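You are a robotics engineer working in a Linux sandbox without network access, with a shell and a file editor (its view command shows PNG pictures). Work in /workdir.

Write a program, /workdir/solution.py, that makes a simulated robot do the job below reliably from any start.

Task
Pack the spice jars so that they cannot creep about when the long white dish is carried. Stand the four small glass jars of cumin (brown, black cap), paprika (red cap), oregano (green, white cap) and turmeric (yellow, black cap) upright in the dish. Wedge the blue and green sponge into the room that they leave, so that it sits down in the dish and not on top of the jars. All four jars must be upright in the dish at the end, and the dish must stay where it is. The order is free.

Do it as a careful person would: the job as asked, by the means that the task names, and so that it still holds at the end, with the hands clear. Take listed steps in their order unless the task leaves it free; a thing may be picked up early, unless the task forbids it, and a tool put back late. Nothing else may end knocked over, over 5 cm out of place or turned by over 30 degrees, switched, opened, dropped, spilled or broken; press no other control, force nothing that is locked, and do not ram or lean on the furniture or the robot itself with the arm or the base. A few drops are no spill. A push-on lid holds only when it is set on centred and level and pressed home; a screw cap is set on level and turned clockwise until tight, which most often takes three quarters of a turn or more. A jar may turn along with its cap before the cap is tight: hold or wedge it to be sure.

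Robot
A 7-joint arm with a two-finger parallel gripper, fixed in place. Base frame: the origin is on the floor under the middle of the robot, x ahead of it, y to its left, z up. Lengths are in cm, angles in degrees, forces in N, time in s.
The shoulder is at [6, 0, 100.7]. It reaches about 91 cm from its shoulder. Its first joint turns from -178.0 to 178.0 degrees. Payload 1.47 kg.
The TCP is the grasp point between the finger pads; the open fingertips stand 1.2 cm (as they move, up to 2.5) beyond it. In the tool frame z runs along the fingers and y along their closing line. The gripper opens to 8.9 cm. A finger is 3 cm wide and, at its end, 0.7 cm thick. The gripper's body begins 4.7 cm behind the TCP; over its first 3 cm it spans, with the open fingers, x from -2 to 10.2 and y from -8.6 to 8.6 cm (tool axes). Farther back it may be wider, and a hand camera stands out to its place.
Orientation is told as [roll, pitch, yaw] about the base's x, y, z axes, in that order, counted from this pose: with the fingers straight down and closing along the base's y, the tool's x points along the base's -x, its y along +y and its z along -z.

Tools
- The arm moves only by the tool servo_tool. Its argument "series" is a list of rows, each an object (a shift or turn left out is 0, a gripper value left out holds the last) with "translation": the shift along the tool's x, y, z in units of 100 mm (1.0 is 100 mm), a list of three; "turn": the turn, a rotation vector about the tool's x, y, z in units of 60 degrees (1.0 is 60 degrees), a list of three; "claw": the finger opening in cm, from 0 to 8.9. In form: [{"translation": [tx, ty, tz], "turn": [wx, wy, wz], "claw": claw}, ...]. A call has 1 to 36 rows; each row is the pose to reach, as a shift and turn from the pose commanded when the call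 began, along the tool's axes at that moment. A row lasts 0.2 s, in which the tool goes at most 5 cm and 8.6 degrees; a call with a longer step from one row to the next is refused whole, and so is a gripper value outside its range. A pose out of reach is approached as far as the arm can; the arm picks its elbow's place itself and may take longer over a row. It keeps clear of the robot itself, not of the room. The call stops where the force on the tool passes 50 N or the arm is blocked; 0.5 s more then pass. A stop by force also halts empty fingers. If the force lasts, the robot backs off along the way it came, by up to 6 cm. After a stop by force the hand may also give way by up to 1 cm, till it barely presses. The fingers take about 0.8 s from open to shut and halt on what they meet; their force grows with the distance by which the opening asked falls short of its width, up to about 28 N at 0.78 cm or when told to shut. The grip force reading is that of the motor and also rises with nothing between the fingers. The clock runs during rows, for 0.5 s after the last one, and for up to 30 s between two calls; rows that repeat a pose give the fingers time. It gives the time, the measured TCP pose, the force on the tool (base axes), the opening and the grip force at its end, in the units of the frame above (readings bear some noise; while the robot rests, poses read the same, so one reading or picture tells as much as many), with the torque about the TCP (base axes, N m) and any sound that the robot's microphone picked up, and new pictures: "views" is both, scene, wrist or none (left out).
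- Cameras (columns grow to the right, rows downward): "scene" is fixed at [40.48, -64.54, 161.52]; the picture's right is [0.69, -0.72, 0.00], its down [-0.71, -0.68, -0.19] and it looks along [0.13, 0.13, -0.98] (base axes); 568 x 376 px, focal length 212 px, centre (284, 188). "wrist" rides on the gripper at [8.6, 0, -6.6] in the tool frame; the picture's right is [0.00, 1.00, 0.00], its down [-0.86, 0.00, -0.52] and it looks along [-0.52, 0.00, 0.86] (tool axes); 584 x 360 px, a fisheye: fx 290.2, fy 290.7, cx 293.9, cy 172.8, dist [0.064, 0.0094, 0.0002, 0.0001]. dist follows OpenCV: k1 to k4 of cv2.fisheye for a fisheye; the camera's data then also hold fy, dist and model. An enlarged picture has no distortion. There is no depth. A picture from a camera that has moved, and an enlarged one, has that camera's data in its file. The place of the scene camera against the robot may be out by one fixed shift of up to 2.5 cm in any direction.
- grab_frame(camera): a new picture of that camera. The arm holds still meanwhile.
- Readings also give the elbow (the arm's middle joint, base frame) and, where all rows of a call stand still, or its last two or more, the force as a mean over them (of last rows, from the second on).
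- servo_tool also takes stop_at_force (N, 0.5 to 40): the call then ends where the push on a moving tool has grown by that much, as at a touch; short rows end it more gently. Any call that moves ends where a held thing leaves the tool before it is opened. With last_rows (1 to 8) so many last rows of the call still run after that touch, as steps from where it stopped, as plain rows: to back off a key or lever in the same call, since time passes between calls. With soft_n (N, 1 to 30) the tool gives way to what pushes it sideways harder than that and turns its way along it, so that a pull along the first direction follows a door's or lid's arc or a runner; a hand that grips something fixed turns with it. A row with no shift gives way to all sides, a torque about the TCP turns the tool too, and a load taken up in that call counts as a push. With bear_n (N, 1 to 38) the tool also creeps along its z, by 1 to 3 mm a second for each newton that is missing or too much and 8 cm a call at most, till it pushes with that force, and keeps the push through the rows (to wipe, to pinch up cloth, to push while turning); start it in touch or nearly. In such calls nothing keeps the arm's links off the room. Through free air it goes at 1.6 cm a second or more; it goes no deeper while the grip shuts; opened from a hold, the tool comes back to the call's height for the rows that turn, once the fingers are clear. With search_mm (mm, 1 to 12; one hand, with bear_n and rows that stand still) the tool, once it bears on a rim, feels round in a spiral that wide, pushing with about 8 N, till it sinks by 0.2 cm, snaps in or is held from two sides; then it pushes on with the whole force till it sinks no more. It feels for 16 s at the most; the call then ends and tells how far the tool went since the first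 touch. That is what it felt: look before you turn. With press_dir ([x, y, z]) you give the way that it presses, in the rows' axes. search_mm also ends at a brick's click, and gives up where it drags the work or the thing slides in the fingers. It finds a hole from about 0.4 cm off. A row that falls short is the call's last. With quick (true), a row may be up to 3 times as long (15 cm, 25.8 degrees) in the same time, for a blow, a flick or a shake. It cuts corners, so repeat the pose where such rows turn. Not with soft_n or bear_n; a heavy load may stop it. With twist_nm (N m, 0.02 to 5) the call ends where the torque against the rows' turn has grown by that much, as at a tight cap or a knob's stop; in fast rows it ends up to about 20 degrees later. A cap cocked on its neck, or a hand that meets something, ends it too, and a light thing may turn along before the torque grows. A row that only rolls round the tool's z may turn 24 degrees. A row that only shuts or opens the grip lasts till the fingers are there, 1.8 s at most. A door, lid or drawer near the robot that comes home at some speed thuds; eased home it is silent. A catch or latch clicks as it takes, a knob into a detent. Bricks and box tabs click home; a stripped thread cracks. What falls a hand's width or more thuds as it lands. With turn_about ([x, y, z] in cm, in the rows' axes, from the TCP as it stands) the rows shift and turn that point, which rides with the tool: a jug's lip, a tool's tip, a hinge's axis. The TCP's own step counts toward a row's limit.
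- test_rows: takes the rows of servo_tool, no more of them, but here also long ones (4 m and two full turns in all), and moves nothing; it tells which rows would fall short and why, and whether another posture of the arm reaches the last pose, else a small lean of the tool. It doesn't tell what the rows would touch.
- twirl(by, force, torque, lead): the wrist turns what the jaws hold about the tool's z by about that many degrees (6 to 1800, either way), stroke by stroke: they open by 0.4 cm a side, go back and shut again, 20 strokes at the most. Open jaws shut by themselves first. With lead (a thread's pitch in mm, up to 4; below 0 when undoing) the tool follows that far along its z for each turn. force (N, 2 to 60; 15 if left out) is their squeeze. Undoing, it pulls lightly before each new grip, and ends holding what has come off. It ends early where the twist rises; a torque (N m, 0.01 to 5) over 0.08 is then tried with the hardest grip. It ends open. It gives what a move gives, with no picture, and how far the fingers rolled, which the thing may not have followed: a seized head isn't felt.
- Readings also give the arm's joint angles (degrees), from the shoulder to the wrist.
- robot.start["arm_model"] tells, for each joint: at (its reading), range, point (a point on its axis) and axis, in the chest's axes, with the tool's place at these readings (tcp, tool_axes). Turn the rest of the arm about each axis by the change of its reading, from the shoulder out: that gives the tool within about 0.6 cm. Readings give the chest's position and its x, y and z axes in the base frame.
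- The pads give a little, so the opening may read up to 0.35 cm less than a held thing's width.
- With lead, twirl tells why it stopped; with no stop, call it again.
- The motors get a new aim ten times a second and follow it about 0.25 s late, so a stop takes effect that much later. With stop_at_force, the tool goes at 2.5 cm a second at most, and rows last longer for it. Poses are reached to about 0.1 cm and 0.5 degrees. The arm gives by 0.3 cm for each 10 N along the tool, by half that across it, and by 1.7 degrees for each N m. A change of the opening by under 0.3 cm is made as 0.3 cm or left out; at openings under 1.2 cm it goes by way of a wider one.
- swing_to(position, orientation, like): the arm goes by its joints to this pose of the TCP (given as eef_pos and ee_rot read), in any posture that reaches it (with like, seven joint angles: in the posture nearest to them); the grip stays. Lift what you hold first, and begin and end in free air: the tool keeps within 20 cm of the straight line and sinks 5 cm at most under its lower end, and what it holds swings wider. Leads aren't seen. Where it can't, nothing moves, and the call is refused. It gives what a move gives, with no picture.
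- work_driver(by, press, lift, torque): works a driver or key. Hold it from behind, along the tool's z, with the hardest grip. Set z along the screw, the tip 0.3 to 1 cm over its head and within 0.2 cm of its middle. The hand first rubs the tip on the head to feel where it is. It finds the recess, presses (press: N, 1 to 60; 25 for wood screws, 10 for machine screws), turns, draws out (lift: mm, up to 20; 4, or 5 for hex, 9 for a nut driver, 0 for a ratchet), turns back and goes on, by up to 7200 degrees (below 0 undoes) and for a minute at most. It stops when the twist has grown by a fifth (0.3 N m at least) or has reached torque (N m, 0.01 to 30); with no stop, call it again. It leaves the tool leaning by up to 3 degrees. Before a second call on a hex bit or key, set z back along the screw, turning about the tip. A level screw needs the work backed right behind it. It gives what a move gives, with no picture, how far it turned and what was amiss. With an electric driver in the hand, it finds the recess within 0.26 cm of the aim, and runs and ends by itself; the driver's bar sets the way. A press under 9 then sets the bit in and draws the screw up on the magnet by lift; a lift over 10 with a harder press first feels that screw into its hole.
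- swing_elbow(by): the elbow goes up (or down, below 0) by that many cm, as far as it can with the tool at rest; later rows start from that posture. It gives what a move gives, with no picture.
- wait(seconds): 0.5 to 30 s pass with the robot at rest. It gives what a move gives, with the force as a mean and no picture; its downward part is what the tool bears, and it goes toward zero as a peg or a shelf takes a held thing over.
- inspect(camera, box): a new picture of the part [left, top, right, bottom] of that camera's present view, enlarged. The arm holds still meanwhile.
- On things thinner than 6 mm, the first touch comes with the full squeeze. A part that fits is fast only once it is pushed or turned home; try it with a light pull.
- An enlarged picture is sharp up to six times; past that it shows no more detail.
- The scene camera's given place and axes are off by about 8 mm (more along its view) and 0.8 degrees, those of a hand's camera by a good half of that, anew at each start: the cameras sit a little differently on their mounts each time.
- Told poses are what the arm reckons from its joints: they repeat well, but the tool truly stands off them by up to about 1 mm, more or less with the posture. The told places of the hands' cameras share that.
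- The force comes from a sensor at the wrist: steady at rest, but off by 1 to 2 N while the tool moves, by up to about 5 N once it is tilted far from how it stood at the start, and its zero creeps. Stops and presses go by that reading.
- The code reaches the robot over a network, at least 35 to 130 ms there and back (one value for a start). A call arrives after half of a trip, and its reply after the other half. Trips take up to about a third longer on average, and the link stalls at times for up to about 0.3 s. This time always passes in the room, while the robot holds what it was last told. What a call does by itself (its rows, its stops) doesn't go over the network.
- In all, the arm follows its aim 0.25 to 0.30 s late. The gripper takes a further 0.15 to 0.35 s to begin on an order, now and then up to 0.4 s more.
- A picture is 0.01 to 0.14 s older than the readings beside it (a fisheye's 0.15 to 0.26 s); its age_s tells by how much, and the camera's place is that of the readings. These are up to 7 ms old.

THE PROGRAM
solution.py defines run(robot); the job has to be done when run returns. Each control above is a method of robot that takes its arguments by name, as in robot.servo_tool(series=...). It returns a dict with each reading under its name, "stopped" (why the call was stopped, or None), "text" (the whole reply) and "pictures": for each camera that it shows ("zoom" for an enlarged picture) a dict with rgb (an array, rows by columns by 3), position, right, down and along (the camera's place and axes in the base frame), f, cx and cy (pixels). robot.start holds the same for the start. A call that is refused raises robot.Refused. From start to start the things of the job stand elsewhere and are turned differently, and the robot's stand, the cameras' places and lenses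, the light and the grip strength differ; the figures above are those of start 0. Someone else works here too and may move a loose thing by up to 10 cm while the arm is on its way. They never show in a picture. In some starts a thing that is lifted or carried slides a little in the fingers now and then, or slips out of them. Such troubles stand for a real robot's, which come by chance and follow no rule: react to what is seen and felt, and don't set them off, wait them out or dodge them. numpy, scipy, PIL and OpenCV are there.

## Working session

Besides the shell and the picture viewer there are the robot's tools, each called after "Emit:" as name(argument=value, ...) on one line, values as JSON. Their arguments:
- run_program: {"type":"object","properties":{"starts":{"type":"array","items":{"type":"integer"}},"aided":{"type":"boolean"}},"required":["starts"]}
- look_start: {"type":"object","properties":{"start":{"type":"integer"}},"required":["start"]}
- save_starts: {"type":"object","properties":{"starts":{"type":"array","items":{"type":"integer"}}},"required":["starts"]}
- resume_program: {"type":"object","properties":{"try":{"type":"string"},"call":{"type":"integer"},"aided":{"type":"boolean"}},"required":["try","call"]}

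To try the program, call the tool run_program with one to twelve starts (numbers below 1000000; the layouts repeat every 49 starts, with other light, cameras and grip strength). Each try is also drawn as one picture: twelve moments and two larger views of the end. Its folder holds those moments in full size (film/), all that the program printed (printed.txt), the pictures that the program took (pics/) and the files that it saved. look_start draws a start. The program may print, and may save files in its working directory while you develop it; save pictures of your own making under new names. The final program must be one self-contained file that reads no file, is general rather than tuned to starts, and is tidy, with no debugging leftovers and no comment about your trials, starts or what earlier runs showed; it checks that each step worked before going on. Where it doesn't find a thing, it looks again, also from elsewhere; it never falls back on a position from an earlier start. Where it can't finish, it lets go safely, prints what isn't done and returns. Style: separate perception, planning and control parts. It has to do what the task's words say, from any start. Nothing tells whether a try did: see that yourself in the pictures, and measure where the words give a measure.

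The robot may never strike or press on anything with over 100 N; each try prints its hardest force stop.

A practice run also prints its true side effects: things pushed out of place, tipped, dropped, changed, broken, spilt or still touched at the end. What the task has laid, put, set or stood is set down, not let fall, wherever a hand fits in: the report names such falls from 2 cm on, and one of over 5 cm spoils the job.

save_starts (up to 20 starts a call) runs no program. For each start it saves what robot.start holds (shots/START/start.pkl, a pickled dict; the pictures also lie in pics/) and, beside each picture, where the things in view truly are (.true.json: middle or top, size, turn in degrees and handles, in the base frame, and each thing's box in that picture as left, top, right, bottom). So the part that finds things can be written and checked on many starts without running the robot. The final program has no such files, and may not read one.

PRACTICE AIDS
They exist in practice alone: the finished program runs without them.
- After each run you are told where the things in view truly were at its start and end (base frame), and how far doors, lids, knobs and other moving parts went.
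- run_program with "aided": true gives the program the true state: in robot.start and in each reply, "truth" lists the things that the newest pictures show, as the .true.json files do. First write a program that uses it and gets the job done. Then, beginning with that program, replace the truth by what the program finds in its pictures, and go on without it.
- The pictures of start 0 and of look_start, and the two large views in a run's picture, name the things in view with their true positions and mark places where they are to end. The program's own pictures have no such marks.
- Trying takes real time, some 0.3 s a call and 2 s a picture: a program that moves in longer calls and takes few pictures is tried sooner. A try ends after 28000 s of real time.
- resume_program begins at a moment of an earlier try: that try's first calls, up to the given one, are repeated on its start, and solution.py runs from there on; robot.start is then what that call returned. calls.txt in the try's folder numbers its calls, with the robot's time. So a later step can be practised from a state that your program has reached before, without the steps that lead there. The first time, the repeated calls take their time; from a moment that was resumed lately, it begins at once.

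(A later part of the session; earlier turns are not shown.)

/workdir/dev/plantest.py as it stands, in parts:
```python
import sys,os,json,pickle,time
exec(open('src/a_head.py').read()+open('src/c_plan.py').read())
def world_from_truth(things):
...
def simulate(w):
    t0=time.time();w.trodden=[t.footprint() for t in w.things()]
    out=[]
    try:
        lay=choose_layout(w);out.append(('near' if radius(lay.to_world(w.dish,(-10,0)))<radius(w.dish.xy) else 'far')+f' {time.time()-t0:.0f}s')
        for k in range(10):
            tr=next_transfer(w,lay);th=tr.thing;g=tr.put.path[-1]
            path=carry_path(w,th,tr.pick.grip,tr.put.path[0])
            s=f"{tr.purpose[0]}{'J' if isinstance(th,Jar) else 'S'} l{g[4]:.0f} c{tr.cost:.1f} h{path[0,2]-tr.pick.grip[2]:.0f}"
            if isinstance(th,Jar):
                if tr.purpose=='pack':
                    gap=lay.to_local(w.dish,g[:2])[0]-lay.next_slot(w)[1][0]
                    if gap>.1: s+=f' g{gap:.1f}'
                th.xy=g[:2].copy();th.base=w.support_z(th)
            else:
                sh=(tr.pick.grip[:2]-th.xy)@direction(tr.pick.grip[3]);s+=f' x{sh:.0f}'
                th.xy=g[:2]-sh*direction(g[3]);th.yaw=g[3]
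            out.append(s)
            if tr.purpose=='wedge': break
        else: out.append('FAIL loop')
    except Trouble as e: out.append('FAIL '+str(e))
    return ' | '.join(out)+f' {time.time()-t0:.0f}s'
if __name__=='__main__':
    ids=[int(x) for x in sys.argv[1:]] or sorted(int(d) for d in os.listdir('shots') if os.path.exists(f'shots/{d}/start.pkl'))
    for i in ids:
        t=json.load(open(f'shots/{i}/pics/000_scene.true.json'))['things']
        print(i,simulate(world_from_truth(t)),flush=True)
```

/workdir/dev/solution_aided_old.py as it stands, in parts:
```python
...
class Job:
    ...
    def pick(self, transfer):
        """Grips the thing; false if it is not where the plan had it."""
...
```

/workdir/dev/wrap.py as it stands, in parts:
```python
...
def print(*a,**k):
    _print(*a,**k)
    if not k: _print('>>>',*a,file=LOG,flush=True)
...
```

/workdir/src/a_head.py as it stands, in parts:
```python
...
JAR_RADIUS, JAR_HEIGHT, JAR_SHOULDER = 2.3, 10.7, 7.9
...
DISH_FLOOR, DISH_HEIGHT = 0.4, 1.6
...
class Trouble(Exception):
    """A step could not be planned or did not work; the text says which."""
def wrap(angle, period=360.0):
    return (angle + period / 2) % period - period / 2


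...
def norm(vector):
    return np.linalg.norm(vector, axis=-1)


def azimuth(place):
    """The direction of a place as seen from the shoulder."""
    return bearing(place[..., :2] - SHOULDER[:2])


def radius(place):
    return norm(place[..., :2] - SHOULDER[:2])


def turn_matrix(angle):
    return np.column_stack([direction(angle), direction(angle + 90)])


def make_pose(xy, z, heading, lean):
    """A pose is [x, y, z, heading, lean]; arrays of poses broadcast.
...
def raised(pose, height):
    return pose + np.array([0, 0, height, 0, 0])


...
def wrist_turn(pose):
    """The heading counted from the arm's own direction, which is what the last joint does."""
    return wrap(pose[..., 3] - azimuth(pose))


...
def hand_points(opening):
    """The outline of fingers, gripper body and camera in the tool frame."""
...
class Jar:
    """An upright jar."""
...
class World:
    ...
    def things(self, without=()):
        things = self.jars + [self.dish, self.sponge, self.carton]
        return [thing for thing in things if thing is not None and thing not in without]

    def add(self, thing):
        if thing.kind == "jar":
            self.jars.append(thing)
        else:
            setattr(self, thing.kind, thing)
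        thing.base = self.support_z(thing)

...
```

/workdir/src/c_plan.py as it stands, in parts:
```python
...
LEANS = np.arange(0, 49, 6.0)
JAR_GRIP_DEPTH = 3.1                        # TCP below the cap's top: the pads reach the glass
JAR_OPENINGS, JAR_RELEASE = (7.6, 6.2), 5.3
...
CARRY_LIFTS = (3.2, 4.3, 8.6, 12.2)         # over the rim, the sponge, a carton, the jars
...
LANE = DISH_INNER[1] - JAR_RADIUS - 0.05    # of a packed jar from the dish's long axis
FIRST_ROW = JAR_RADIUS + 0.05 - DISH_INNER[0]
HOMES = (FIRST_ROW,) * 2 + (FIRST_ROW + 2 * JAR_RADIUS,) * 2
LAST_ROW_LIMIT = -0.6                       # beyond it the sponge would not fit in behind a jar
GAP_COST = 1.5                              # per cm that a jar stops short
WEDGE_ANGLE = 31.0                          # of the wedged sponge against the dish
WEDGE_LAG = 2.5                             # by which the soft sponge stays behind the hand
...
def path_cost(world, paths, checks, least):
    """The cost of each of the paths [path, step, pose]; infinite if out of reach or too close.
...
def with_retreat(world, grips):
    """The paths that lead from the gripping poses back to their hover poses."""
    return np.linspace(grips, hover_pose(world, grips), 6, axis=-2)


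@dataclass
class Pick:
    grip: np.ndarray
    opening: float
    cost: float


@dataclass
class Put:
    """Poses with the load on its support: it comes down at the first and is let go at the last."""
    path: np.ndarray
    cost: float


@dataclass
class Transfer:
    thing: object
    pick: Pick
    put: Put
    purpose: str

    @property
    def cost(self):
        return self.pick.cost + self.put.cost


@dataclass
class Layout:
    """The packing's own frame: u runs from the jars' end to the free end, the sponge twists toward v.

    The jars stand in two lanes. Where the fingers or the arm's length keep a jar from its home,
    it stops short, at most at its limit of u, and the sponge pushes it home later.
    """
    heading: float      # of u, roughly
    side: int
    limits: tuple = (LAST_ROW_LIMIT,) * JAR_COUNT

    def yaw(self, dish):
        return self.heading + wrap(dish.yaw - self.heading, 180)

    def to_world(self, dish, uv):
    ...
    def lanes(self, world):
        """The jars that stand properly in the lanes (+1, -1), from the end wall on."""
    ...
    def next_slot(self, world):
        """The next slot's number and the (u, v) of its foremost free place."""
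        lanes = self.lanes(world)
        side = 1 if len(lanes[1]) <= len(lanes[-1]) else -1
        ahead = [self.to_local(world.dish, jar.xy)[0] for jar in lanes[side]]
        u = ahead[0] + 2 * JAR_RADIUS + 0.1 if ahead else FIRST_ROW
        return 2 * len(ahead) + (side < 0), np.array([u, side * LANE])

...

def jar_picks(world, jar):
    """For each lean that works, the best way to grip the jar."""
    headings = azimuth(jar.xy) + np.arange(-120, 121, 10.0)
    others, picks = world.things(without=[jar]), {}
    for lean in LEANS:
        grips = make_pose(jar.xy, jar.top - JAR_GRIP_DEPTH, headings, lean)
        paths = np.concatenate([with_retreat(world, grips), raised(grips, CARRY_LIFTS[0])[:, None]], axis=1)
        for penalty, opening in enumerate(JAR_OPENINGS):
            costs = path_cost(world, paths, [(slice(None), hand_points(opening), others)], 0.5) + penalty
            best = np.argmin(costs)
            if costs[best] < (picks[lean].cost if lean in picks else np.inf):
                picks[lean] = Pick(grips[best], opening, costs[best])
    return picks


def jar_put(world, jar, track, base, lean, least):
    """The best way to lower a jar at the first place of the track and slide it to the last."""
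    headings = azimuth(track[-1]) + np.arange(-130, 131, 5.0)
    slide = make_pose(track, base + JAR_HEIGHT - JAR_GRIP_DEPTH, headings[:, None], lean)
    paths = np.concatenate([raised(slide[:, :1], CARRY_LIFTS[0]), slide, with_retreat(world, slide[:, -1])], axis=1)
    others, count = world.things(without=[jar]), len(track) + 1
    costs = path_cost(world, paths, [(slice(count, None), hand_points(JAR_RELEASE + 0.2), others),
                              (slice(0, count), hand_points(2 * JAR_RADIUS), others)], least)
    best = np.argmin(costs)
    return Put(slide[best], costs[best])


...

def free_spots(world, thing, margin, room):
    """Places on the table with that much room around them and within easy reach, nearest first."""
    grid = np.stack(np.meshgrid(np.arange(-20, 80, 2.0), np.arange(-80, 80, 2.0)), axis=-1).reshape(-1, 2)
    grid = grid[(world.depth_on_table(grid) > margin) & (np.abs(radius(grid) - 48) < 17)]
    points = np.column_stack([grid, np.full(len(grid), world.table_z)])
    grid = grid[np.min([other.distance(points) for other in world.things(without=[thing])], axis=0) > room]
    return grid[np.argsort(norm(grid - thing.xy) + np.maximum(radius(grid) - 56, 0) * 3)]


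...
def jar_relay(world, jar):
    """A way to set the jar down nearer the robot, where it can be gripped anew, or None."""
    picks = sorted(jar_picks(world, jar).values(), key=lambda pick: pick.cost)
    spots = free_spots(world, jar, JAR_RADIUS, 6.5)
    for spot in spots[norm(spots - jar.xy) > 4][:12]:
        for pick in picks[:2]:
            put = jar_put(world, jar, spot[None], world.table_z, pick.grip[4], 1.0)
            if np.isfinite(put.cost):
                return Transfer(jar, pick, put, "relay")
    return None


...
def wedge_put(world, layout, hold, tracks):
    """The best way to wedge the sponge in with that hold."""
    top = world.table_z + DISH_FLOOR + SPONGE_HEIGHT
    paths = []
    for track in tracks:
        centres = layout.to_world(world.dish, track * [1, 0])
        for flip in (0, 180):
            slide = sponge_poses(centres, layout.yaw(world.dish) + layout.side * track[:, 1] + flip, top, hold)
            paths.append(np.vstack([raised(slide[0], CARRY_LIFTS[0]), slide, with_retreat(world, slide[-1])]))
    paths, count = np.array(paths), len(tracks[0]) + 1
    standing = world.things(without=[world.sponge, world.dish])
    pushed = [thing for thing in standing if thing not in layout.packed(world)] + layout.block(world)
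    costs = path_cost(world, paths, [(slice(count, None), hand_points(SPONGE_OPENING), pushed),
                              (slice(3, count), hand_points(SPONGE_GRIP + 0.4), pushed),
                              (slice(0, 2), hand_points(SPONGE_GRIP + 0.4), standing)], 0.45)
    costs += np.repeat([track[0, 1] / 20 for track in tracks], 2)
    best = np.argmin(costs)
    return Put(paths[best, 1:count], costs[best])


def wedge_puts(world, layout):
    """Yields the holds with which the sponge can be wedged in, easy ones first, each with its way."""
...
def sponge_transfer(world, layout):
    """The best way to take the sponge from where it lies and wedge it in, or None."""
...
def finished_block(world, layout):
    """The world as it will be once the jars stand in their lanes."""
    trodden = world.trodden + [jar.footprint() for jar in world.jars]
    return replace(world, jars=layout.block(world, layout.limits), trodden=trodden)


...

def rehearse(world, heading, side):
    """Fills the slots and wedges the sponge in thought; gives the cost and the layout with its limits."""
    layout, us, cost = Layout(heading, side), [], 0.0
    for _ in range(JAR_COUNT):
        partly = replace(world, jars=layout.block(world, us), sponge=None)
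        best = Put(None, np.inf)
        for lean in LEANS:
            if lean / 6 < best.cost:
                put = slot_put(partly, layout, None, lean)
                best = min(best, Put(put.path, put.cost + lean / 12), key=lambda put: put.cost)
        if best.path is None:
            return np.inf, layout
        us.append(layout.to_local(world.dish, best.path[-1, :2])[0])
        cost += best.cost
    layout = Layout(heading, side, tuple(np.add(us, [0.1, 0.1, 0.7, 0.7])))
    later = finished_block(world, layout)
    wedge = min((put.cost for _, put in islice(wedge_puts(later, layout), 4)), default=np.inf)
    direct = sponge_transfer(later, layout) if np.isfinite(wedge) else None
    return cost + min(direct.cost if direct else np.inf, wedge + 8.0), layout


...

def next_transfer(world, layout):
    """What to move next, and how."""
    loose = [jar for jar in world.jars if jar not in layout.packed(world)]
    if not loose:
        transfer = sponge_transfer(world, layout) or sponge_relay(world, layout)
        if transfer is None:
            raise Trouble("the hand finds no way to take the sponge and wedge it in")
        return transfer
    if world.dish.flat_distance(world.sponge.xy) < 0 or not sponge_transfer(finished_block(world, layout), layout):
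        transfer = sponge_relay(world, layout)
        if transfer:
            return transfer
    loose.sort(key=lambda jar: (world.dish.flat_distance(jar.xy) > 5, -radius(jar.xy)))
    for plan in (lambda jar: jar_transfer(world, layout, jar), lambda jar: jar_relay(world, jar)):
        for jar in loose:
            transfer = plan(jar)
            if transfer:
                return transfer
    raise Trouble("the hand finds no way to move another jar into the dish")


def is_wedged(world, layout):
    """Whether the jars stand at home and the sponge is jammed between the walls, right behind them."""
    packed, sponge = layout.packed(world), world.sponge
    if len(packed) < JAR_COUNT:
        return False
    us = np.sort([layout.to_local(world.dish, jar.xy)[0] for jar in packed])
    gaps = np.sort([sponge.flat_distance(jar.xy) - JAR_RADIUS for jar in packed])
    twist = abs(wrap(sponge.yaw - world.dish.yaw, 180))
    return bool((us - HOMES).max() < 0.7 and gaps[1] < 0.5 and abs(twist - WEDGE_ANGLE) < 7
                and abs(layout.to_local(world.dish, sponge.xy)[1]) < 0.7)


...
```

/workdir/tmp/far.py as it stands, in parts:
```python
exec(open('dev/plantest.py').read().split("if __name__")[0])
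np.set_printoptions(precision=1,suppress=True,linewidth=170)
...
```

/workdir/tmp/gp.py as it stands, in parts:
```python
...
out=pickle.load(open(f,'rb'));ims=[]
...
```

```bash
cd /workdir && python - <<'E'
s=open('src/c_plan.py').read()
s=s.replace('''HOMES = (FIRST_ROW,) * 2 + (FIRST_ROW + 2 * JAR_RADIUS,) * 2
''','''SLOTS = ((0, -1), (0, 1), (1, 1), (1, -1))  # (row, lane), in the order of filling
HOMES = tuple(FIRST_ROW + 2 * JAR_RADIUS * row for row, _ in SLOTS)
''')
s=s.replace('''GAP_COST = 1.5                              # per cm that a jar stops short
''','''GAP_COSTS = (1.5, 6.0)                      # per cm that a jar stops short: as a rule, and if room is scarce
''')
s=s.replace('''    path: np.ndarray
    cost: float


@dataclass
class Transfer''','''    path: np.ndarray
    cost: float
    shoved: dict = field(default_factory=dict)      # the jars that it pushes on, with their new places


@dataclass
class Transfer''')
a=s.index("@dataclass\nclass Layout");b=s.index("def jar_picks")
s=s[:a]+'''@dataclass
class Layout:
    """The packing's own frame: u runs from the jars' end to the free end, the sponge twists toward v.

    The jars stand in two lanes. Where the fingers or the arm's length keep a jar from its home,
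    it stops short, at most at its limit of u, and the next jar or the sponge pushes it on.
    """
    heading: float      # of u, roughly
    side: int
    gap_cost: float
    limits: tuple = (LAST_ROW_LIMIT - 2 * JAR_RADIUS,) * 2 + (LAST_ROW_LIMIT,) * 2

    def yaw(self, dish):
        return self.heading + wrap(dish.yaw - self.heading, 180)

    def to_world(self, dish, uv):
        return dish.xy + (np.asarray(uv) * [1, self.side]) @ turn_matrix(self.yaw(dish)).T

    def to_local(self, dish, xy):
        return (xy - dish.xy) @ turn_matrix(self.yaw(dish)) * [1, self.side]

    def filled(self, world):
        """The jars that stand properly in the lanes, by slot."""
        filled = {}
        for jar in sorted(world.jars, key=lambda jar: self.to_local(world.dish, jar.xy)[0]):
            u, v = self.to_local(world.dish, jar.xy)
            free = [slot for slot in SLOTS if slot not in filled and slot[1] * v > 0]
            if free and abs(abs(v) - LANE) < 0.7 and FIRST_ROW - 0.8 < u < self.limits[SLOTS.index(free[0])] + 0.8:
                filled[free[0]] = jar
        return filled

    def packed(self, world):
        return list(self.filled(world).values())

    def block(self, world, us=HOMES):
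        """Jars set into the slots one after the other, at these values of u."""
        places = dict(zip(SLOTS, us))
        return [Jar(self.to_world(world.dish, (min(u, places.get((row + 1, lane), np.inf) - 2 * JAR_RADIUS), LANE * lane)),
                    world.table_z + DISH_FLOOR) for (row, lane), u in places.items()]


'''+s[b:]
a=s.index("def jar_put(");b=s.index("def free_spots")
s=s[:a]+'''def after_shove(things, shoved):
    return [replace(thing, xy=shoved[thing]) if thing in shoved else thing for thing in things]


def jar_put(world, jar, track, base, lean, least, shoved):
    """The best way to lower a jar at the first place of the track and slide it to the last."""
    headings = azimuth(track[-1]) + np.arange(-130, 131, 5.0)
    slide = make_pose(track, base + JAR_HEIGHT - JAR_GRIP_DEPTH, headings[:, None], lean)
    paths = np.concatenate([raised(slide[:, :1], CARRY_LIFTS[0]), slide, with_retreat(world, slide[:, -1])], axis=1)
    before, count = world.things(without=[jar]), len(track) + 1
    after = after_shove(before, shoved)
    costs = path_cost(world, paths, [(slice(count, None), hand_points(JAR_RELEASE + 0.2), after),
                                     (slice(1, count), hand_points(2 * JAR_RADIUS), after),
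                                     (slice(0, 2), hand_points(2 * JAR_RADIUS), before)], least)
    best = np.argmin(costs)
    return Put(slide[best], costs[best], shoved)


def slot_put(world, layout, jar, lean):
    """How a jar gets into the next slot. It comes down clear of walls and jars and slides along its lane."""
    filled, dish = layout.filled(world), world.dish
    index, (row, lane) = next((index, slot) for index, slot in enumerate(SLOTS) if slot not in filled)
    ahead, others = filled.get((row - 1, lane)), [other for other in world.jars if other is not jar]
    home, best = HOMES[index] + 0.1 * row, Put(None, np.inf)
    for u in np.arange(home, max(layout.limits[index], home) + 0.01, 0.6):
        if best.cost < layout.gap_cost * (u - home):
            break
        for start in np.arange(u + 1.2, 9, 0.5):
            entry = layout.to_world(dish, (start, lane * (LANE - 0.8)))
            if all(norm(entry - other.xy) > 2 * JAR_RADIUS + 1.3 for other in others):
                break
        track = np.vstack([entry, layout.to_world(dish, np.linspace([start - 0.8, lane * LANE], [u, lane * LANE], 4))])
        shoves = ahead is not None and layout.to_local(dish, ahead.xy)[0] > u - 2 * JAR_RADIUS
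        shoved = {ahead: layout.to_world(dish, (u - 2 * JAR_RADIUS, lane * LANE))} if shoves else {}
        if all(norm(track - other.xy).min() > 2 * JAR_RADIUS - 0.3 for other in after_shove(others, shoved)):
            put = jar_put(world, jar, track, world.table_z + DISH_FLOOR, lean, 0.25, shoved)
            best = min(best, replace(put, cost=put.cost + layout.gap_cost * (u - home)), key=lambda put: put.cost)
    return best


'''+s[b:]
s=s.replace("pick.grip[4], 1.0)","pick.grip[4], 1.0, {})")
s=s.replace('''    pushed = [thing for thing in standing if thing not in layout.packed(world)] + layout.block(world)
''','''    shoved = {layout.filled(world)[slot]: home.xy for slot, home in zip(SLOTS, layout.block(world))}
    pushed = after_shove(standing, shoved)
''')
s=s.replace("return Put(paths[best, 1:count], costs[best])","return Put(paths[best, 1:count], costs[best], shoved)")
a=s.index("def rehearse");b=s.index("def next_transfer")
s=s[:a]+'''def rehearse(world, layout):
    """Fills the slots and wedges the sponge in thought; gives the cost and the layout with its limits."""
    us, cost = [], 0.0
    for _ in SLOTS:
        partly = replace(world, jars=layout.block(world, us), sponge=None)
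        best = Put(None, np.inf)
        for lean in LEANS:
            if lean / 6 < best.cost:
                put = slot_put(partly, layout, None, lean)
                best = min(best, Put(put.path, put.cost + lean / 12), key=lambda put: put.cost)
        if best.path is None:
            return np.inf, layout
        us.append(layout.to_local(world.dish, best.path[-1, :2])[0])
        cost += best.cost
    layout = replace(layout, limits=tuple(np.add(us, [0.1, 0.7, 0.7, 0.7])))
    later = finished_block(world, layout)
    wedge = min((put.cost for _, put in islice(wedge_puts(later, layout), 4)), default=np.inf)
    direct = sponge_transfer(later, layout) if np.isfinite(wedge) else None
    return cost + min(direct.cost if direct else np.inf, wedge + 8.0), layout


def choose_layout(world):
    for gap_cost in GAP_COSTS:
        layouts = [Layout(world.dish.yaw + turn, side, gap_cost) for turn in (0, 180) for side in (1, -1)]
        cost, layout = min((rehearse(world, layout) for layout in layouts), key=lambda rehearsal: rehearsal[0])
        if np.isfinite(cost):
            return layout
    raise Trouble("the hand cannot work at either end of the dish")


'''+s[b:]
s=s.replace("(us - HOMES).max()","(us - np.sort(HOMES)).max()")
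open('src/c_plan.py','w').write(s)
s=open('dev/plantest.py').read()
s=s.replace('''                    gap=lay.to_local(w.dish,g[:2])[0]-lay.next_slot(w)[1][0]
''','''                    gap=lay.to_local(w.dish,g[:2])[0]-HOMES[len(lay.packed(w))]-.05
''').replace('''                th.xy=g[:2].copy();th.base''','''                for j,xy in tr.put.shoved.items(): j.xy=xy;s+=' P'
                th.xy=g[:2].copy();th.base''').replace("""h{path[0,2]-tr.pick.grip[2]:.0f}\"""","""h{path[0,2]-tr.pick.grip[2] if path is not None else -1:.0f}\"""").replace("f' {time.time()-t0:.0f}s')\n        for","f' gc{lay.gap_cost} {time.time()-t0:.0f}s')\n        for")
open('dev/plantest.py','w').write(s)
E
(python dev/plantest.py 2 9 15 21 0 1 5 > tmp/p1.txt & python dev/plantest.py 38 28 33 29 27 34 16 > tmp/p2.txt; wait); cat tmp/p1.txt tmp/p2.txt
```

```text
2 far gc1.5 9s | pJ l48 c8.2 h3 | pJ l36 c11.1 h3 g2.9 | pJ l30 c6.6 h3 P | pJ l24 c12.7 h3 g5.4 | wS l18 c4.7 h3 x-2 12s
9 far gc1.5 9s | pJ l36 c6.0 h3 | pJ l24 c9.0 h3 g2.3 | pJ l24 c4.9 h3 P | pJ l18 c11.2 h3 g4.8 | wS l12 c3.4 h3 x-2 12s
15 far gc1.5 9s | pJ l18 c3.5 h3 | pJ l12 c2.8 h3 | pJ l12 c4.2 h3 g0.6 | pJ l18 c9.9 h3 g3.6 | wS l12 c3.8 h3 x-2 13s
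21 far gc1.5 8s | pJ l30 c5.0 h3 | pJ l24 c10.0 h3 g3.6 | pJ l18 c3.9 h3 P | pJ l18 c8.4 h3 g3.0 | wS l12 c3.7 h3 x-2 11s
0 near gc1.5 8s | pJ l12 c2.4 h3 | pJ l12 c3.1 h3 | pJ l0 c0.5 h3 | pJ l0 c3.1 h4 g1.2 | wS l0 c2.4 h3 x2 11s
1 near gc1.5 8s | pJ l6 c1.6 h3 | pJ l0 c0.4 h9 | pJ l0 c0.5 h3 | pJ l0 c3.2 h3 g1.8 | wS l0 c2.4 h3 x2 13s
5 near gc1.5 7s | pJ l36 c6.2 h3 | pJ l12 c2.7 h3 | pJ l0 c1.0 h3 | pJ l6 c4.6 h4 g1.2 | wS l0 c2.3 h3 x2 10s
38 FAIL the hand cannot work at either end of the dish 16s
28 far gc1.5 9s | pJ l36 c6.0 h3 | pJ l24 c9.0 h3 g2.4 | pJ l24 c4.9 h3 P | pJ l18 c11.2 h3 g4.9 | wS l12 c3.3 h3 x-2 13s
33 far gc1.5 9s | pJ l24 c4.0 h3 | pJ l12 c2.9 h3 | pJ l12 c4.3 h3 g0.7 | pJ l18 c9.8 h4 g3.7 | wS l12 c3.6 h3 x-2 13s
29 far gc1.5 9s | pJ l24 c4.6 h3 | pJ l24 c10.0 h3 g3.6 | pJ l18 c3.6 h3 P | pJ l18 c8.1 h3 g3.1 | wS l12 c3.3 h3 x-2 12s
27 near gc1.5 8s | pJ l6 c1.1 h3 | pJ l0 c0.4 h3 | pJ l0 c0.2 h3 | pJ l0 c3.6 h3 g1.2 | wS l6 c4.5 h3 x2 12s
34 near gc1.5 9s | pJ l0 c0.1 h3 | pJ l0 c0.6 h3 | pJ l0 c0.0 h3 | pJ l0 c3.3 h3 g1.8 | wS l6 c4.4 h12 x2 14s
16 near gc1.5 8s | pJ l6 c1.0 h3 | pJ l0 c0.2 h3 | pJ l0 c0.7 h3 | pJ l6 c4.9 h4 g1.2 | wS l0 c2.6 h3 x2 10s
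```

```bash
cd /workdir && cat > tmp/far.py <<'E'
exec(open('dev/plantest.py').read().split("if __name__")[0])
np.set_printoptions(precision=1,suppress=True,linewidth=170)
exec(sys.argv[2] if len(sys.argv)>2 else '')
for i in (int(sys.argv[1]),):
    w=world_from_truth(json.load(open(f'shots/{i}/pics/000_scene.true.json'))['things'])
    for turn in (0,180):
      for side in (1,-1):
        lay=Layout(w.dish.yaw+turn,side,6.0,(-2,-2,3,3));us=[];out=[]
        for k in range(4):
            partly=replace(w,jars=lay.block(w,us),sponge=None)
            opts=[(slot_put(partly,lay,None,l),l) for l in LEANS]
            opts=[(round(p.cost+l/12,1),l,round(lay.to_local(w.dish,p.path[-1,:2])[0],1),round(wrist_turn(p.path[-1]))) for p,l in opts if p.path is not None and np.isfinite(p.cost)]
            out.append(np.array(sorted(opts)[:3]).tolist())
            if not opts: break
            us.append(min(opts)[2])
        later=replace(w,jars=lay.block(w,us if len(us)==4 else HOMES))
        print(i,'end r',round(radius(lay.to_world(w.dish,(-10.5,0)))),side,out,'wedge',[(h,round(p.cost,1)) for h,p in islice(wedge_puts(later,lay),3)])
E
python tmp/far.py 38 & python tmp/far.py 38 "LEANS=np.arange(0,67,6.);SPONGE_HOLDS=sorted(((shift, lean) for lean in np.arange(-30, 55, 6.0) for shift in (0, 1, -1, 2, -2,3,-3)),key=hold_cost)" > tmp/p2.txt; wait; echo; cat tmp/p2.txt; cat tmp/gp.py | head -30; grep -h "limit\|short" runs/0*/printed.txt | sort | uniq -c | sort -rn | head
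```

```text
38 end r 85 1 [[[12.2, 48.0, -9.9, 0.0], [22.1, 42.0, -8.1, 0.0], [35.6, 36.0, -5.7, 0.0]], [[20.1, 42.0, -8.7, 30.0], [20.5, 48.0, -8.7, 30.0], [22.6, 36.0, -8.1, 20.0]], [[11.4, 36.0, -5.2, -30.0], [12.3, 42.0, -5.2, -30.0], [13.4, 48.0, -5.2, -30.0]], [[38.9, 30.0, -0.4, -5.0], [39.8, 36.0, -0.4, -5.0], [40.6, 42.0, -0.4, 0.0]]] wedge [((-1, np.float64(18.0)), np.float64(3.5)), ((-2, np.float64(18.0)), np.float64(2.6)), ((-1, np.float64(24.0)), np.float64(3.4))]
38 end r 85 -1 [[[7.4, 42.0, -10.5, 0.0], [8.0, 48.0, -10.5, 0.0], [17.5, 36.0, -8.7, 0.0]], [[36.9, 36.0, -5.7, 0.0], [37.1, 42.0, -5.7, 0.0], [38.1, 48.0, -5.7, 0.0]], [[13.6, 48.0, -5.2, -35.0], [20.0, 42.0, -4.0, -35.0], [29.9, 36.0, -2.2, -35.0]], [[20.6, 30.0, -3.4, 20.0], [20.8, 24.0, -3.4, 10.0], [21.7, 36.0, -3.4, 20.0]]] wedge []
38 end r 69 1 [[[2.0, 12.0, -10.5, 0.0], [3.0, 18.0, -10.5, 0.0], [4.0, 24.0, -10.5, 0.0]], [[5.1, 18.0, -10.5, 25.0], [5.7, 24.0, -10.5, 30.0], [31.4, 30.0, -6.3, 0.0]], [[6.2, 24.0, -5.8, -35.0], [17.7, 30.0, -4.0, -35.0], [29.4, 36.0, -2.2, 40.0]], [[33.6, 36.0, -1.6, 50.0], [34.3, 42.0, -1.6, 55.0], [34.8, 24.0, -1.0, 15.0]]] wedge []
38 end r 69 -1 [[[2.8, 12.0, -10.5, 0.0], [3.0, 18.0, -10.5, 0.0], [4.0, 24.0, -10.5, 0.0]], [[6.4, 24.0, -10.5, 60.0], [7.2, 30.0, -10.5, 60.0], [11.8, 36.0, -9.9, 65.0]], [[6.3, 24.0, -5.8, -50.0], [8.9, 18.0, -5.2, -35.0], [17.5, 30.0, -4.0, -45.0]], [[24.0, 24.0, -2.8, 0.0], [31.5, 30.0, -1.6, 0.0], [36.4, 36.0, -1.0, 15.0]]] wedge []

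38 end r 85 1 [[[9.3, 54.0, -10.5, 0.0], [10.0, 60.0, -10.5, 0.0], [11.0, 66.0, -10.5, 0.0]], [[16.5, 66.0, -9.9, 40.0], [17.2, 48.0, -9.3, 30.0], [17.7, 54.0, -9.3, 35.0]], [[7.9, 36.0, -5.8, -30.0], [8.7, 42.0, -5.8, -30.0], [9.7, 48.0, -5.8, -30.0]], [[35.4, 30.0, -1.0, -5.0], [36.2, 36.0, -1.0, -5.0], [37.0, 42.0, -1.0, 0.0]]] wedge [((-1, np.float64(18.0)), np.float64(3.5)), ((-2, np.float64(18.0)), np.float64(2.6)), ((-3, np.float64(18.0)), np.float64(2.4))]
38 end r 85 -1 [[[7.4, 42.0, -10.5, 0.0], [8.0, 48.0, -10.5, 0.0], [9.0, 54.0, -10.5, 0.0]], [[36.9, 36.0, -5.7, 0.0], [37.1, 42.0, -5.7, 0.0], [38.1, 48.0, -5.7, 0.0]], [[11.4, 54.0, -5.8, -40.0], [11.9, 60.0, -5.8, -40.0], [12.6, 66.0, -5.8, -40.0]], [[19.9, 24.0, -3.4, 10.0], [20.4, 30.0, -3.4, 10.0], [21.6, 36.0, -3.4, 15.0]]] wedge []
38 end r 69 1 [[[2.0, 12.0, -10.5, 0.0], [3.0, 18.0, -10.5, 0.0], [4.0, 24.0, -10.5, 0.0]], [[5.1, 18.0, -10.5, 25.0], [5.7, 24.0, -10.5, 30.0], [31.4, 30.0, -6.3, 0.0]], [[6.2, 24.0, -5.8, -35.0], [17.7, 30.0, -4.0, -35.0], [29.4, 36.0, -2.2, 40.0]], [[27.6, 66.0, -3.4, 65.0], [33.3, 54.0, -2.2, 65.0], [33.6, 36.0, -1.6, 50.0]]] wedge []
38 end r 69 -1 [[[2.8, 12.0, -10.5, 0.0], [3.0, 18.0, -10.5, 0.0], [4.0, 24.0, -10.5, 0.0]], [[6.4, 24.0, -10.5, 60.0], [7.2, 30.0, -10.5, 60.0], [11.8, 36.0, -9.9, 65.0]], [[6.3, 24.0, -5.8, -50.0], [8.9, 18.0, -5.2, -35.0], [17.5, 30.0, -4.0, -45.0]], [[24.0, 24.0, -2.8, 0.0], [31.5, 30.0, -1.6, 0.0], [36.4, 36.0, -1.0, 15.0]]] wedge []
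import pickle,numpy as np,cv2,glob
f=glob.glob('runs/006_start1/**/grip.pkl',recursive=True)[0]
out=pickle.load(open(f,'rb'));ims=[]
for k,(p,R,c) in enumerate(out):
    s=30;lat=R[:,1] if k==0 else R[:,0]
    A,B=np.meshgrid(np.arange(-14,14,1/s),np.arange(-18,11,1/s))
    P=p+A[...,None]*lat+B[...,None]*R[:,2]-c['position']
    u=c['cx']+c['f']*(P@c['right'])/(P@c['along']);v=c['cy']+c['f']*(P@c['down'])/(P@c['along'])
    im=cv2.remap(c['rgb'][:,:,::-1].copy(),u.astype('f4'),v.astype('f4'),cv2.INTER_CUBIC)
    im=(255*(im/255.)**0.6).astype('u1')
    for x in range(-14,14,2):
        cv2.line(im,((x+14)*s,0),((x+14)*s,900),(0,255,0) if x==0 else (200,120,0),1);cv2.putText(im,str(x),((x+14)*s+2,12),0,0.45,(0,255,255),1)
    for y in range(-18,11,2):
        cv2.line(im,(0,(y+18)*s),(900,(y+18)*s),(0,255,0) if y==0 else (200,120,0),1);cv2.putText(im,str(y),(2,(y+18)*s-2),0,0.45,(0,255,255),1)
    ims.append(im)
cv2.imwrite('tmp/m.png',np.hstack(ims))
      1 layout Layout(end=1, side=1, limits=(np.float64(-10.4), np.float64(-10.399999999999999), np.float64(-5.1000000000000005), np.float64(-3.299999999999997)))
      1 layout Layout(end=1, side=1, limits=(np.float64(-10.399999999999997), np.float64(-10.399999999999999), np.float64(-5.099999999999996), np.float64(-3.899999999999997)))
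      1 layout Layout(end=1, side=-1, limits=(np.float64(-10.400000000000002), np.float64(-10.400000000000002), np.float64(-5.100000000000004), np.float64(-3.3000000000000016)))
      1 layout Layout(end=1, side=-1, limits=(np.float64(-10.400000000000002), np.float64(-10.4), np.float64(-5.100000000000001), np.float64(-3.900000000000002)))
      1 layout Layout(end=1, side=-1, limits=(np.float64(-10.400000000000002), np.float64(-10.399999999999999), np.float64(-5.100000000000004), np.float64(-3.3000000000000007)))
      1 layout Layout(end=1, side=-1, limits=(np.float64(-10.4), np.float64(-10.4), np.float64(-5.1000000000000005), np.float64(-3.900000000000002)))
      1 layout Layout(end=-1, side=1, limits=(np.float64(-10.400000000000004), np.float64(-7.399999999999999), np.float64(-1.5000000000000016), np.float64(-0.29999999999999294)))
      1 layout Layout(end=-1, side=1, limits=(np.float64(-10.400000000000004), np.float64(-10.4), np.float64(-5.100000000000004), np.float64(-3.3)))
      1 layout Layout(end=-1, side=-1, limits=(np.float64(-10.400000000000002), np.float64(-10.4), np.float64(-5.1000000000000005), np.float64(-3.299999999999997)))
      1 layout Layout(end=-1, side=-1, limits=(np.float64(-10.4), np.float64(-10.4), np.float64(-5.100000000000002), np.float64(-3.9000000000000004)))
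```

```bash
cd /workdir && cat build.sh && wc -l src/*.py && cat src/a_head.py
```

```text
cd /workdir; cat src/a_head.py src/b_perc.py src/c_plan.py src/d_ctrl.py src/e_job.py > solution.py
[ "$1" = dev ] && cat dev/wrap.py >> solution.py
python -m py_compile solution.py
  249 src/a_head.py
  422 src/b_perc.py
  570 src/c_plan.py
  301 src/d_ctrl.py
   53 src/e_job.py
 1595 total
"""Pack four spice jars into the long white dish and wedge the sponge against them.

The jars go into one end of the dish as a two-by-two block, which fills its width.
The sponge is lowered lengthwise behind them, pushes them together and is then
twisted: two of its corners are squeezed between the long walls and a third sits
in the groove between the last two jars.

Parts: geometry and world model, perception, planning, control, the job.
Lengths are in cm, angles in degrees and forces in N, all in the base frame.
"""
from dataclasses import dataclass, field, replace
from itertools import islice

import cv2
import numpy as np
from scipy import ndimage
from scipy.optimize import least_squares
from scipy.spatial import ConvexHull
from scipy.spatial.transform import Rotation

# =============================================================================
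# Geometry and world model
# =============================================================================

TABLE_Z = 91.0                              # nominal height of the table top
JAR_COUNT = 4
JAR_RADIUS, JAR_HEIGHT, JAR_SHOULDER = 2.3, 10.7, 7.9
CAP_RADIUS, CAP_HEIGHT = 1.95, 1.8
DISH_OUTER, DISH_INNER = (13.25, 5.25), (12.85, 4.85)       # half sizes
DISH_FLOOR, DISH_HEIGHT = 0.4, 1.6
SPONGE_HALF, SPONGE_HEIGHT = (4.8, 3.3), 3.2
CARTON_HALF, CARTON_HEIGHT = (6.5, 3.25), 7.5
SLAB_SIZES = {"dish": (DISH_OUTER, DISH_HEIGHT), "sponge": (SPONGE_HALF, SPONGE_HEIGHT),
              "carton": (CARTON_HALF, CARTON_HEIGHT)}

UP = np.array([0.0, 0.0, 1.0])
SHOULDER = np.array([6.0, 0.0, 100.7])
TOOL_DOWN = np.diag([-1.0, 1.0, -1.0])      # the tool's axes at orientation [0, 0, 0]


class Trouble(Exception):
    """A step could not be planned or did not work; the text says which."""


def wrap(angle, period=360.0):
    return (angle + period / 2) % period - period / 2


def direction(angle):
    angle = np.radians(angle)
    return np.stack([np.cos(angle), np.sin(angle)], axis=-1)


def bearing(vector):
    return np.degrees(np.arctan2(vector[..., 1], vector[..., 0]))


def norm(vector):
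    return np.linalg.norm(vector, axis=-1)


def azimuth(place):
    """The direction of a place as seen from the shoulder."""
    return bearing(place[..., :2] - SHOULDER[:2])


def radius(place):
    return norm(place[..., :2] - SHOULDER[:2])


def turn_matrix(angle):
    return np.column_stack([direction(angle), direction(angle + 90)])


def make_pose(xy, z, heading, lean):
    """A pose is [x, y, z, heading, lean]; arrays of poses broadcast.

    The hand camera stands out toward the heading, the fingers lean that way from
    straight down, and their closing line is always level.
    """
    xy = np.asarray(xy, float)
    return np.stack(np.broadcast_arrays(xy[..., 0], xy[..., 1], z, heading, lean), axis=-1)


def tool_axes(pose):
    """The tool's x, y and z axes as the columns of a matrix."""
    heading, lean = np.radians(pose[..., 3]), np.radians(pose[..., 4:5])
    ahead = np.stack([np.cos(heading), np.sin(heading), 0 * heading], axis=-1)
    x = np.cos(lean) * ahead + np.sin(lean) * UP
    z = np.sin(lean) * ahead - np.cos(lean) * UP
    return np.stack([x, np.cross(z, x), z], axis=-1)


def raised(pose, height):
    return pose + np.array([0, 0, height, 0, 0])


def backed_off(pose, height):
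    """The pose drawn back along the fingers until it stands higher by that much."""
    along = tool_axes(pose)[..., 2]
    result = np.array(pose)
    result[..., :3] += along * height / along[..., 2:]
    return result


def wrist_turn(pose):
    """The heading counted from the arm's own direction, which is what the last joint does."""
    return wrap(pose[..., 3] - azimuth(pose))


def box_points(xs, ys, zs, spacing):
    """Points on the surface of a box."""
    axes = [np.linspace(low, high, int(np.ceil(abs(high - low) / spacing)) + 1) for low, high in (xs, ys, zs)]
    grid = np.stack(np.meshgrid(*axes, indexing="ij"), axis=-1)
    surface = np.ones(grid.shape[:3], bool)
    surface[1:-1, 1:-1, 1:-1] = False
    return grid[surface]


def fingertip_reach(opening):
    return np.interp(opening, [2.0, 4.6, 6.6, 8.9], [2.5, 2.25, 1.87, 1.2])


def finger_parts(opening):
    """The convex parts of the finger on the +y side, each as points in the tool frame."""
    inner, tip = opening / 2, fingertip_reach(opening)
    link = np.linspace([0, inner + 1.8, tip - 4.4], [0, min(inner + 5.0, 8.7), tip - 7.5], 6)
    return [box_points((-1.55, 1.55), (inner, inner + 0.75), (tip - 5.3, tip), 0.9),
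            box_points((-1.0, 1.0), (inner + 0.75, inner + 1.45), (tip - 4.0, tip - 0.9), 1.05),
            box_points((-1.55, 1.55), (inner + 0.75, inner + 1.8), (tip - 5.3, tip - 4.0), 1.3),
            np.vstack([link + [0.8, 0, 0], link - [0.8, 0, 0]])]


def hand_points(opening):
    """The outline of fingers, gripper body and camera in the tool frame."""
    finger = np.vstack(finger_parts(opening))
    body = [box_points((-half, half), (-5.4, 5.4), (z, z), 1.4)
            for z, half in ((-4.7, 2.1), (-7.0, 2.5), (-10.0, 3.0), (-13.0, 3.6))]
    back_box = box_points((-5.9, -3.0), (-2.5, 2.5), (-12.6, -8.0), 1.7)
    camera = box_points((7.4, 11.2), (-1.6, 1.6), (-10.3, -6.4), 2.0)
    return np.vstack([finger, finger * [1, -1, 1], *body, back_box, camera])


def prism_distance(flat_distance, height_above):
    outside = np.hypot(np.maximum(flat_distance, 0), np.maximum(height_above, 0))
    return outside + np.minimum(np.maximum(flat_distance, height_above), 0)


def rectangle_distance(local, half):
    beyond = np.abs(local) - half
    return prism_distance(beyond[..., 0], beyond[..., 1])


@dataclass(eq=False)
class Jar:
    """An upright jar."""
    xy: np.ndarray
    base: float
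    yaw: float = 0.0
    kind: str = "jar"

    @property
    def top(self):
        return self.base + JAR_HEIGHT

    def footprint(self):
        return self.xy + JAR_RADIUS * direction(np.arange(0, 360, 20))

    def distance(self, points):
        off_axis, z = norm(points[..., :2] - self.xy), points[..., 2]
        return np.minimum(prism_distance(off_axis - JAR_RADIUS, z - self.base - JAR_SHOULDER),
                          prism_distance(off_axis - CAP_RADIUS, z - self.top))


@dataclass(eq=False)
class Slab:
    """A box-shaped thing that lies flat: the dish, the sponge or a carton."""
    xy: np.ndarray
    base: float
    yaw: float
    kind: str

    @property
    def half(self):
        return np.array(SLAB_SIZES[self.kind][0])

    @property
    def top(self):
        return self.base + SLAB_SIZES[self.kind][1]

    def to_local(self, xy):
        return (xy - self.xy) @ turn_matrix(self.yaw)

    def to_world(self, local):
        return self.xy + np.asarray(local) @ turn_matrix(self.yaw).T

    def footprint(self):
        corners = np.array([[1, 1], [-1, 1], [-1, -1], [1, -1], [1, 1]]) * self.half
        return self.to_world(np.linspace(corners[:-1], corners[1:], 6, endpoint=False).reshape(-1, 2))

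    def flat_distance(self, xy):
        return rectangle_distance(self.to_local(xy), self.half)

    def distance(self, points):
        return prism_distance(self.flat_distance(points[..., :2]), points[..., 2] - self.top)


@dataclass
class World:
    """What is known to stand on the table."""
    table_z: float = TABLE_Z
    jars: list = field(default_factory=list)
    dish: Slab = None
    sponge: Slab = None
    carton: Slab = None
    trodden: list = field(default_factory=list)     # outlines of things that have stood there: surely table
    mishaps: list = field(default_factory=list)     # hand poses at which a step has failed

    def things(self, without=()):
        things = self.jars + [self.dish, self.sponge, self.carton]
        return [thing for thing in things if thing is not None and thing not in without]

    def add(self, thing):
        if thing.kind == "jar":
            self.jars.append(thing)
        else:
            setattr(self, thing.kind, thing)
        thing.base = self.support_z(thing)

    def remove(self, thing):
        if thing.kind == "jar":
            self.jars.remove(thing)
        else:
            setattr(self, thing.kind, None)

    def support_z(self, thing):
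        """The height of its underside: on the table, in the dish, or aslant on the dish's rim."""
        if self.dish is None or thing.kind == "dish":
            return self.table_z
        outside = self.dish.flat_distance(thing.xy + 0.7 * (thing.footprint() - thing.xy))
        if outside.max() < 0:
            return self.table_z + DISH_FLOOR
        return self.table_z + (0.7 * DISH_HEIGHT if outside.min() < 0 else 0.0)

    def depth_on_table(self, xy):
        """How far places lie inside the part of the table that things have stood on."""
        points = np.vstack(self.trodden + [thing.footprint() for thing in self.things()])
        edges = ConvexHull(points).equations
        return -(xy @ edges[:, :2].T + edges[:, 2]).max(axis=-1)
```

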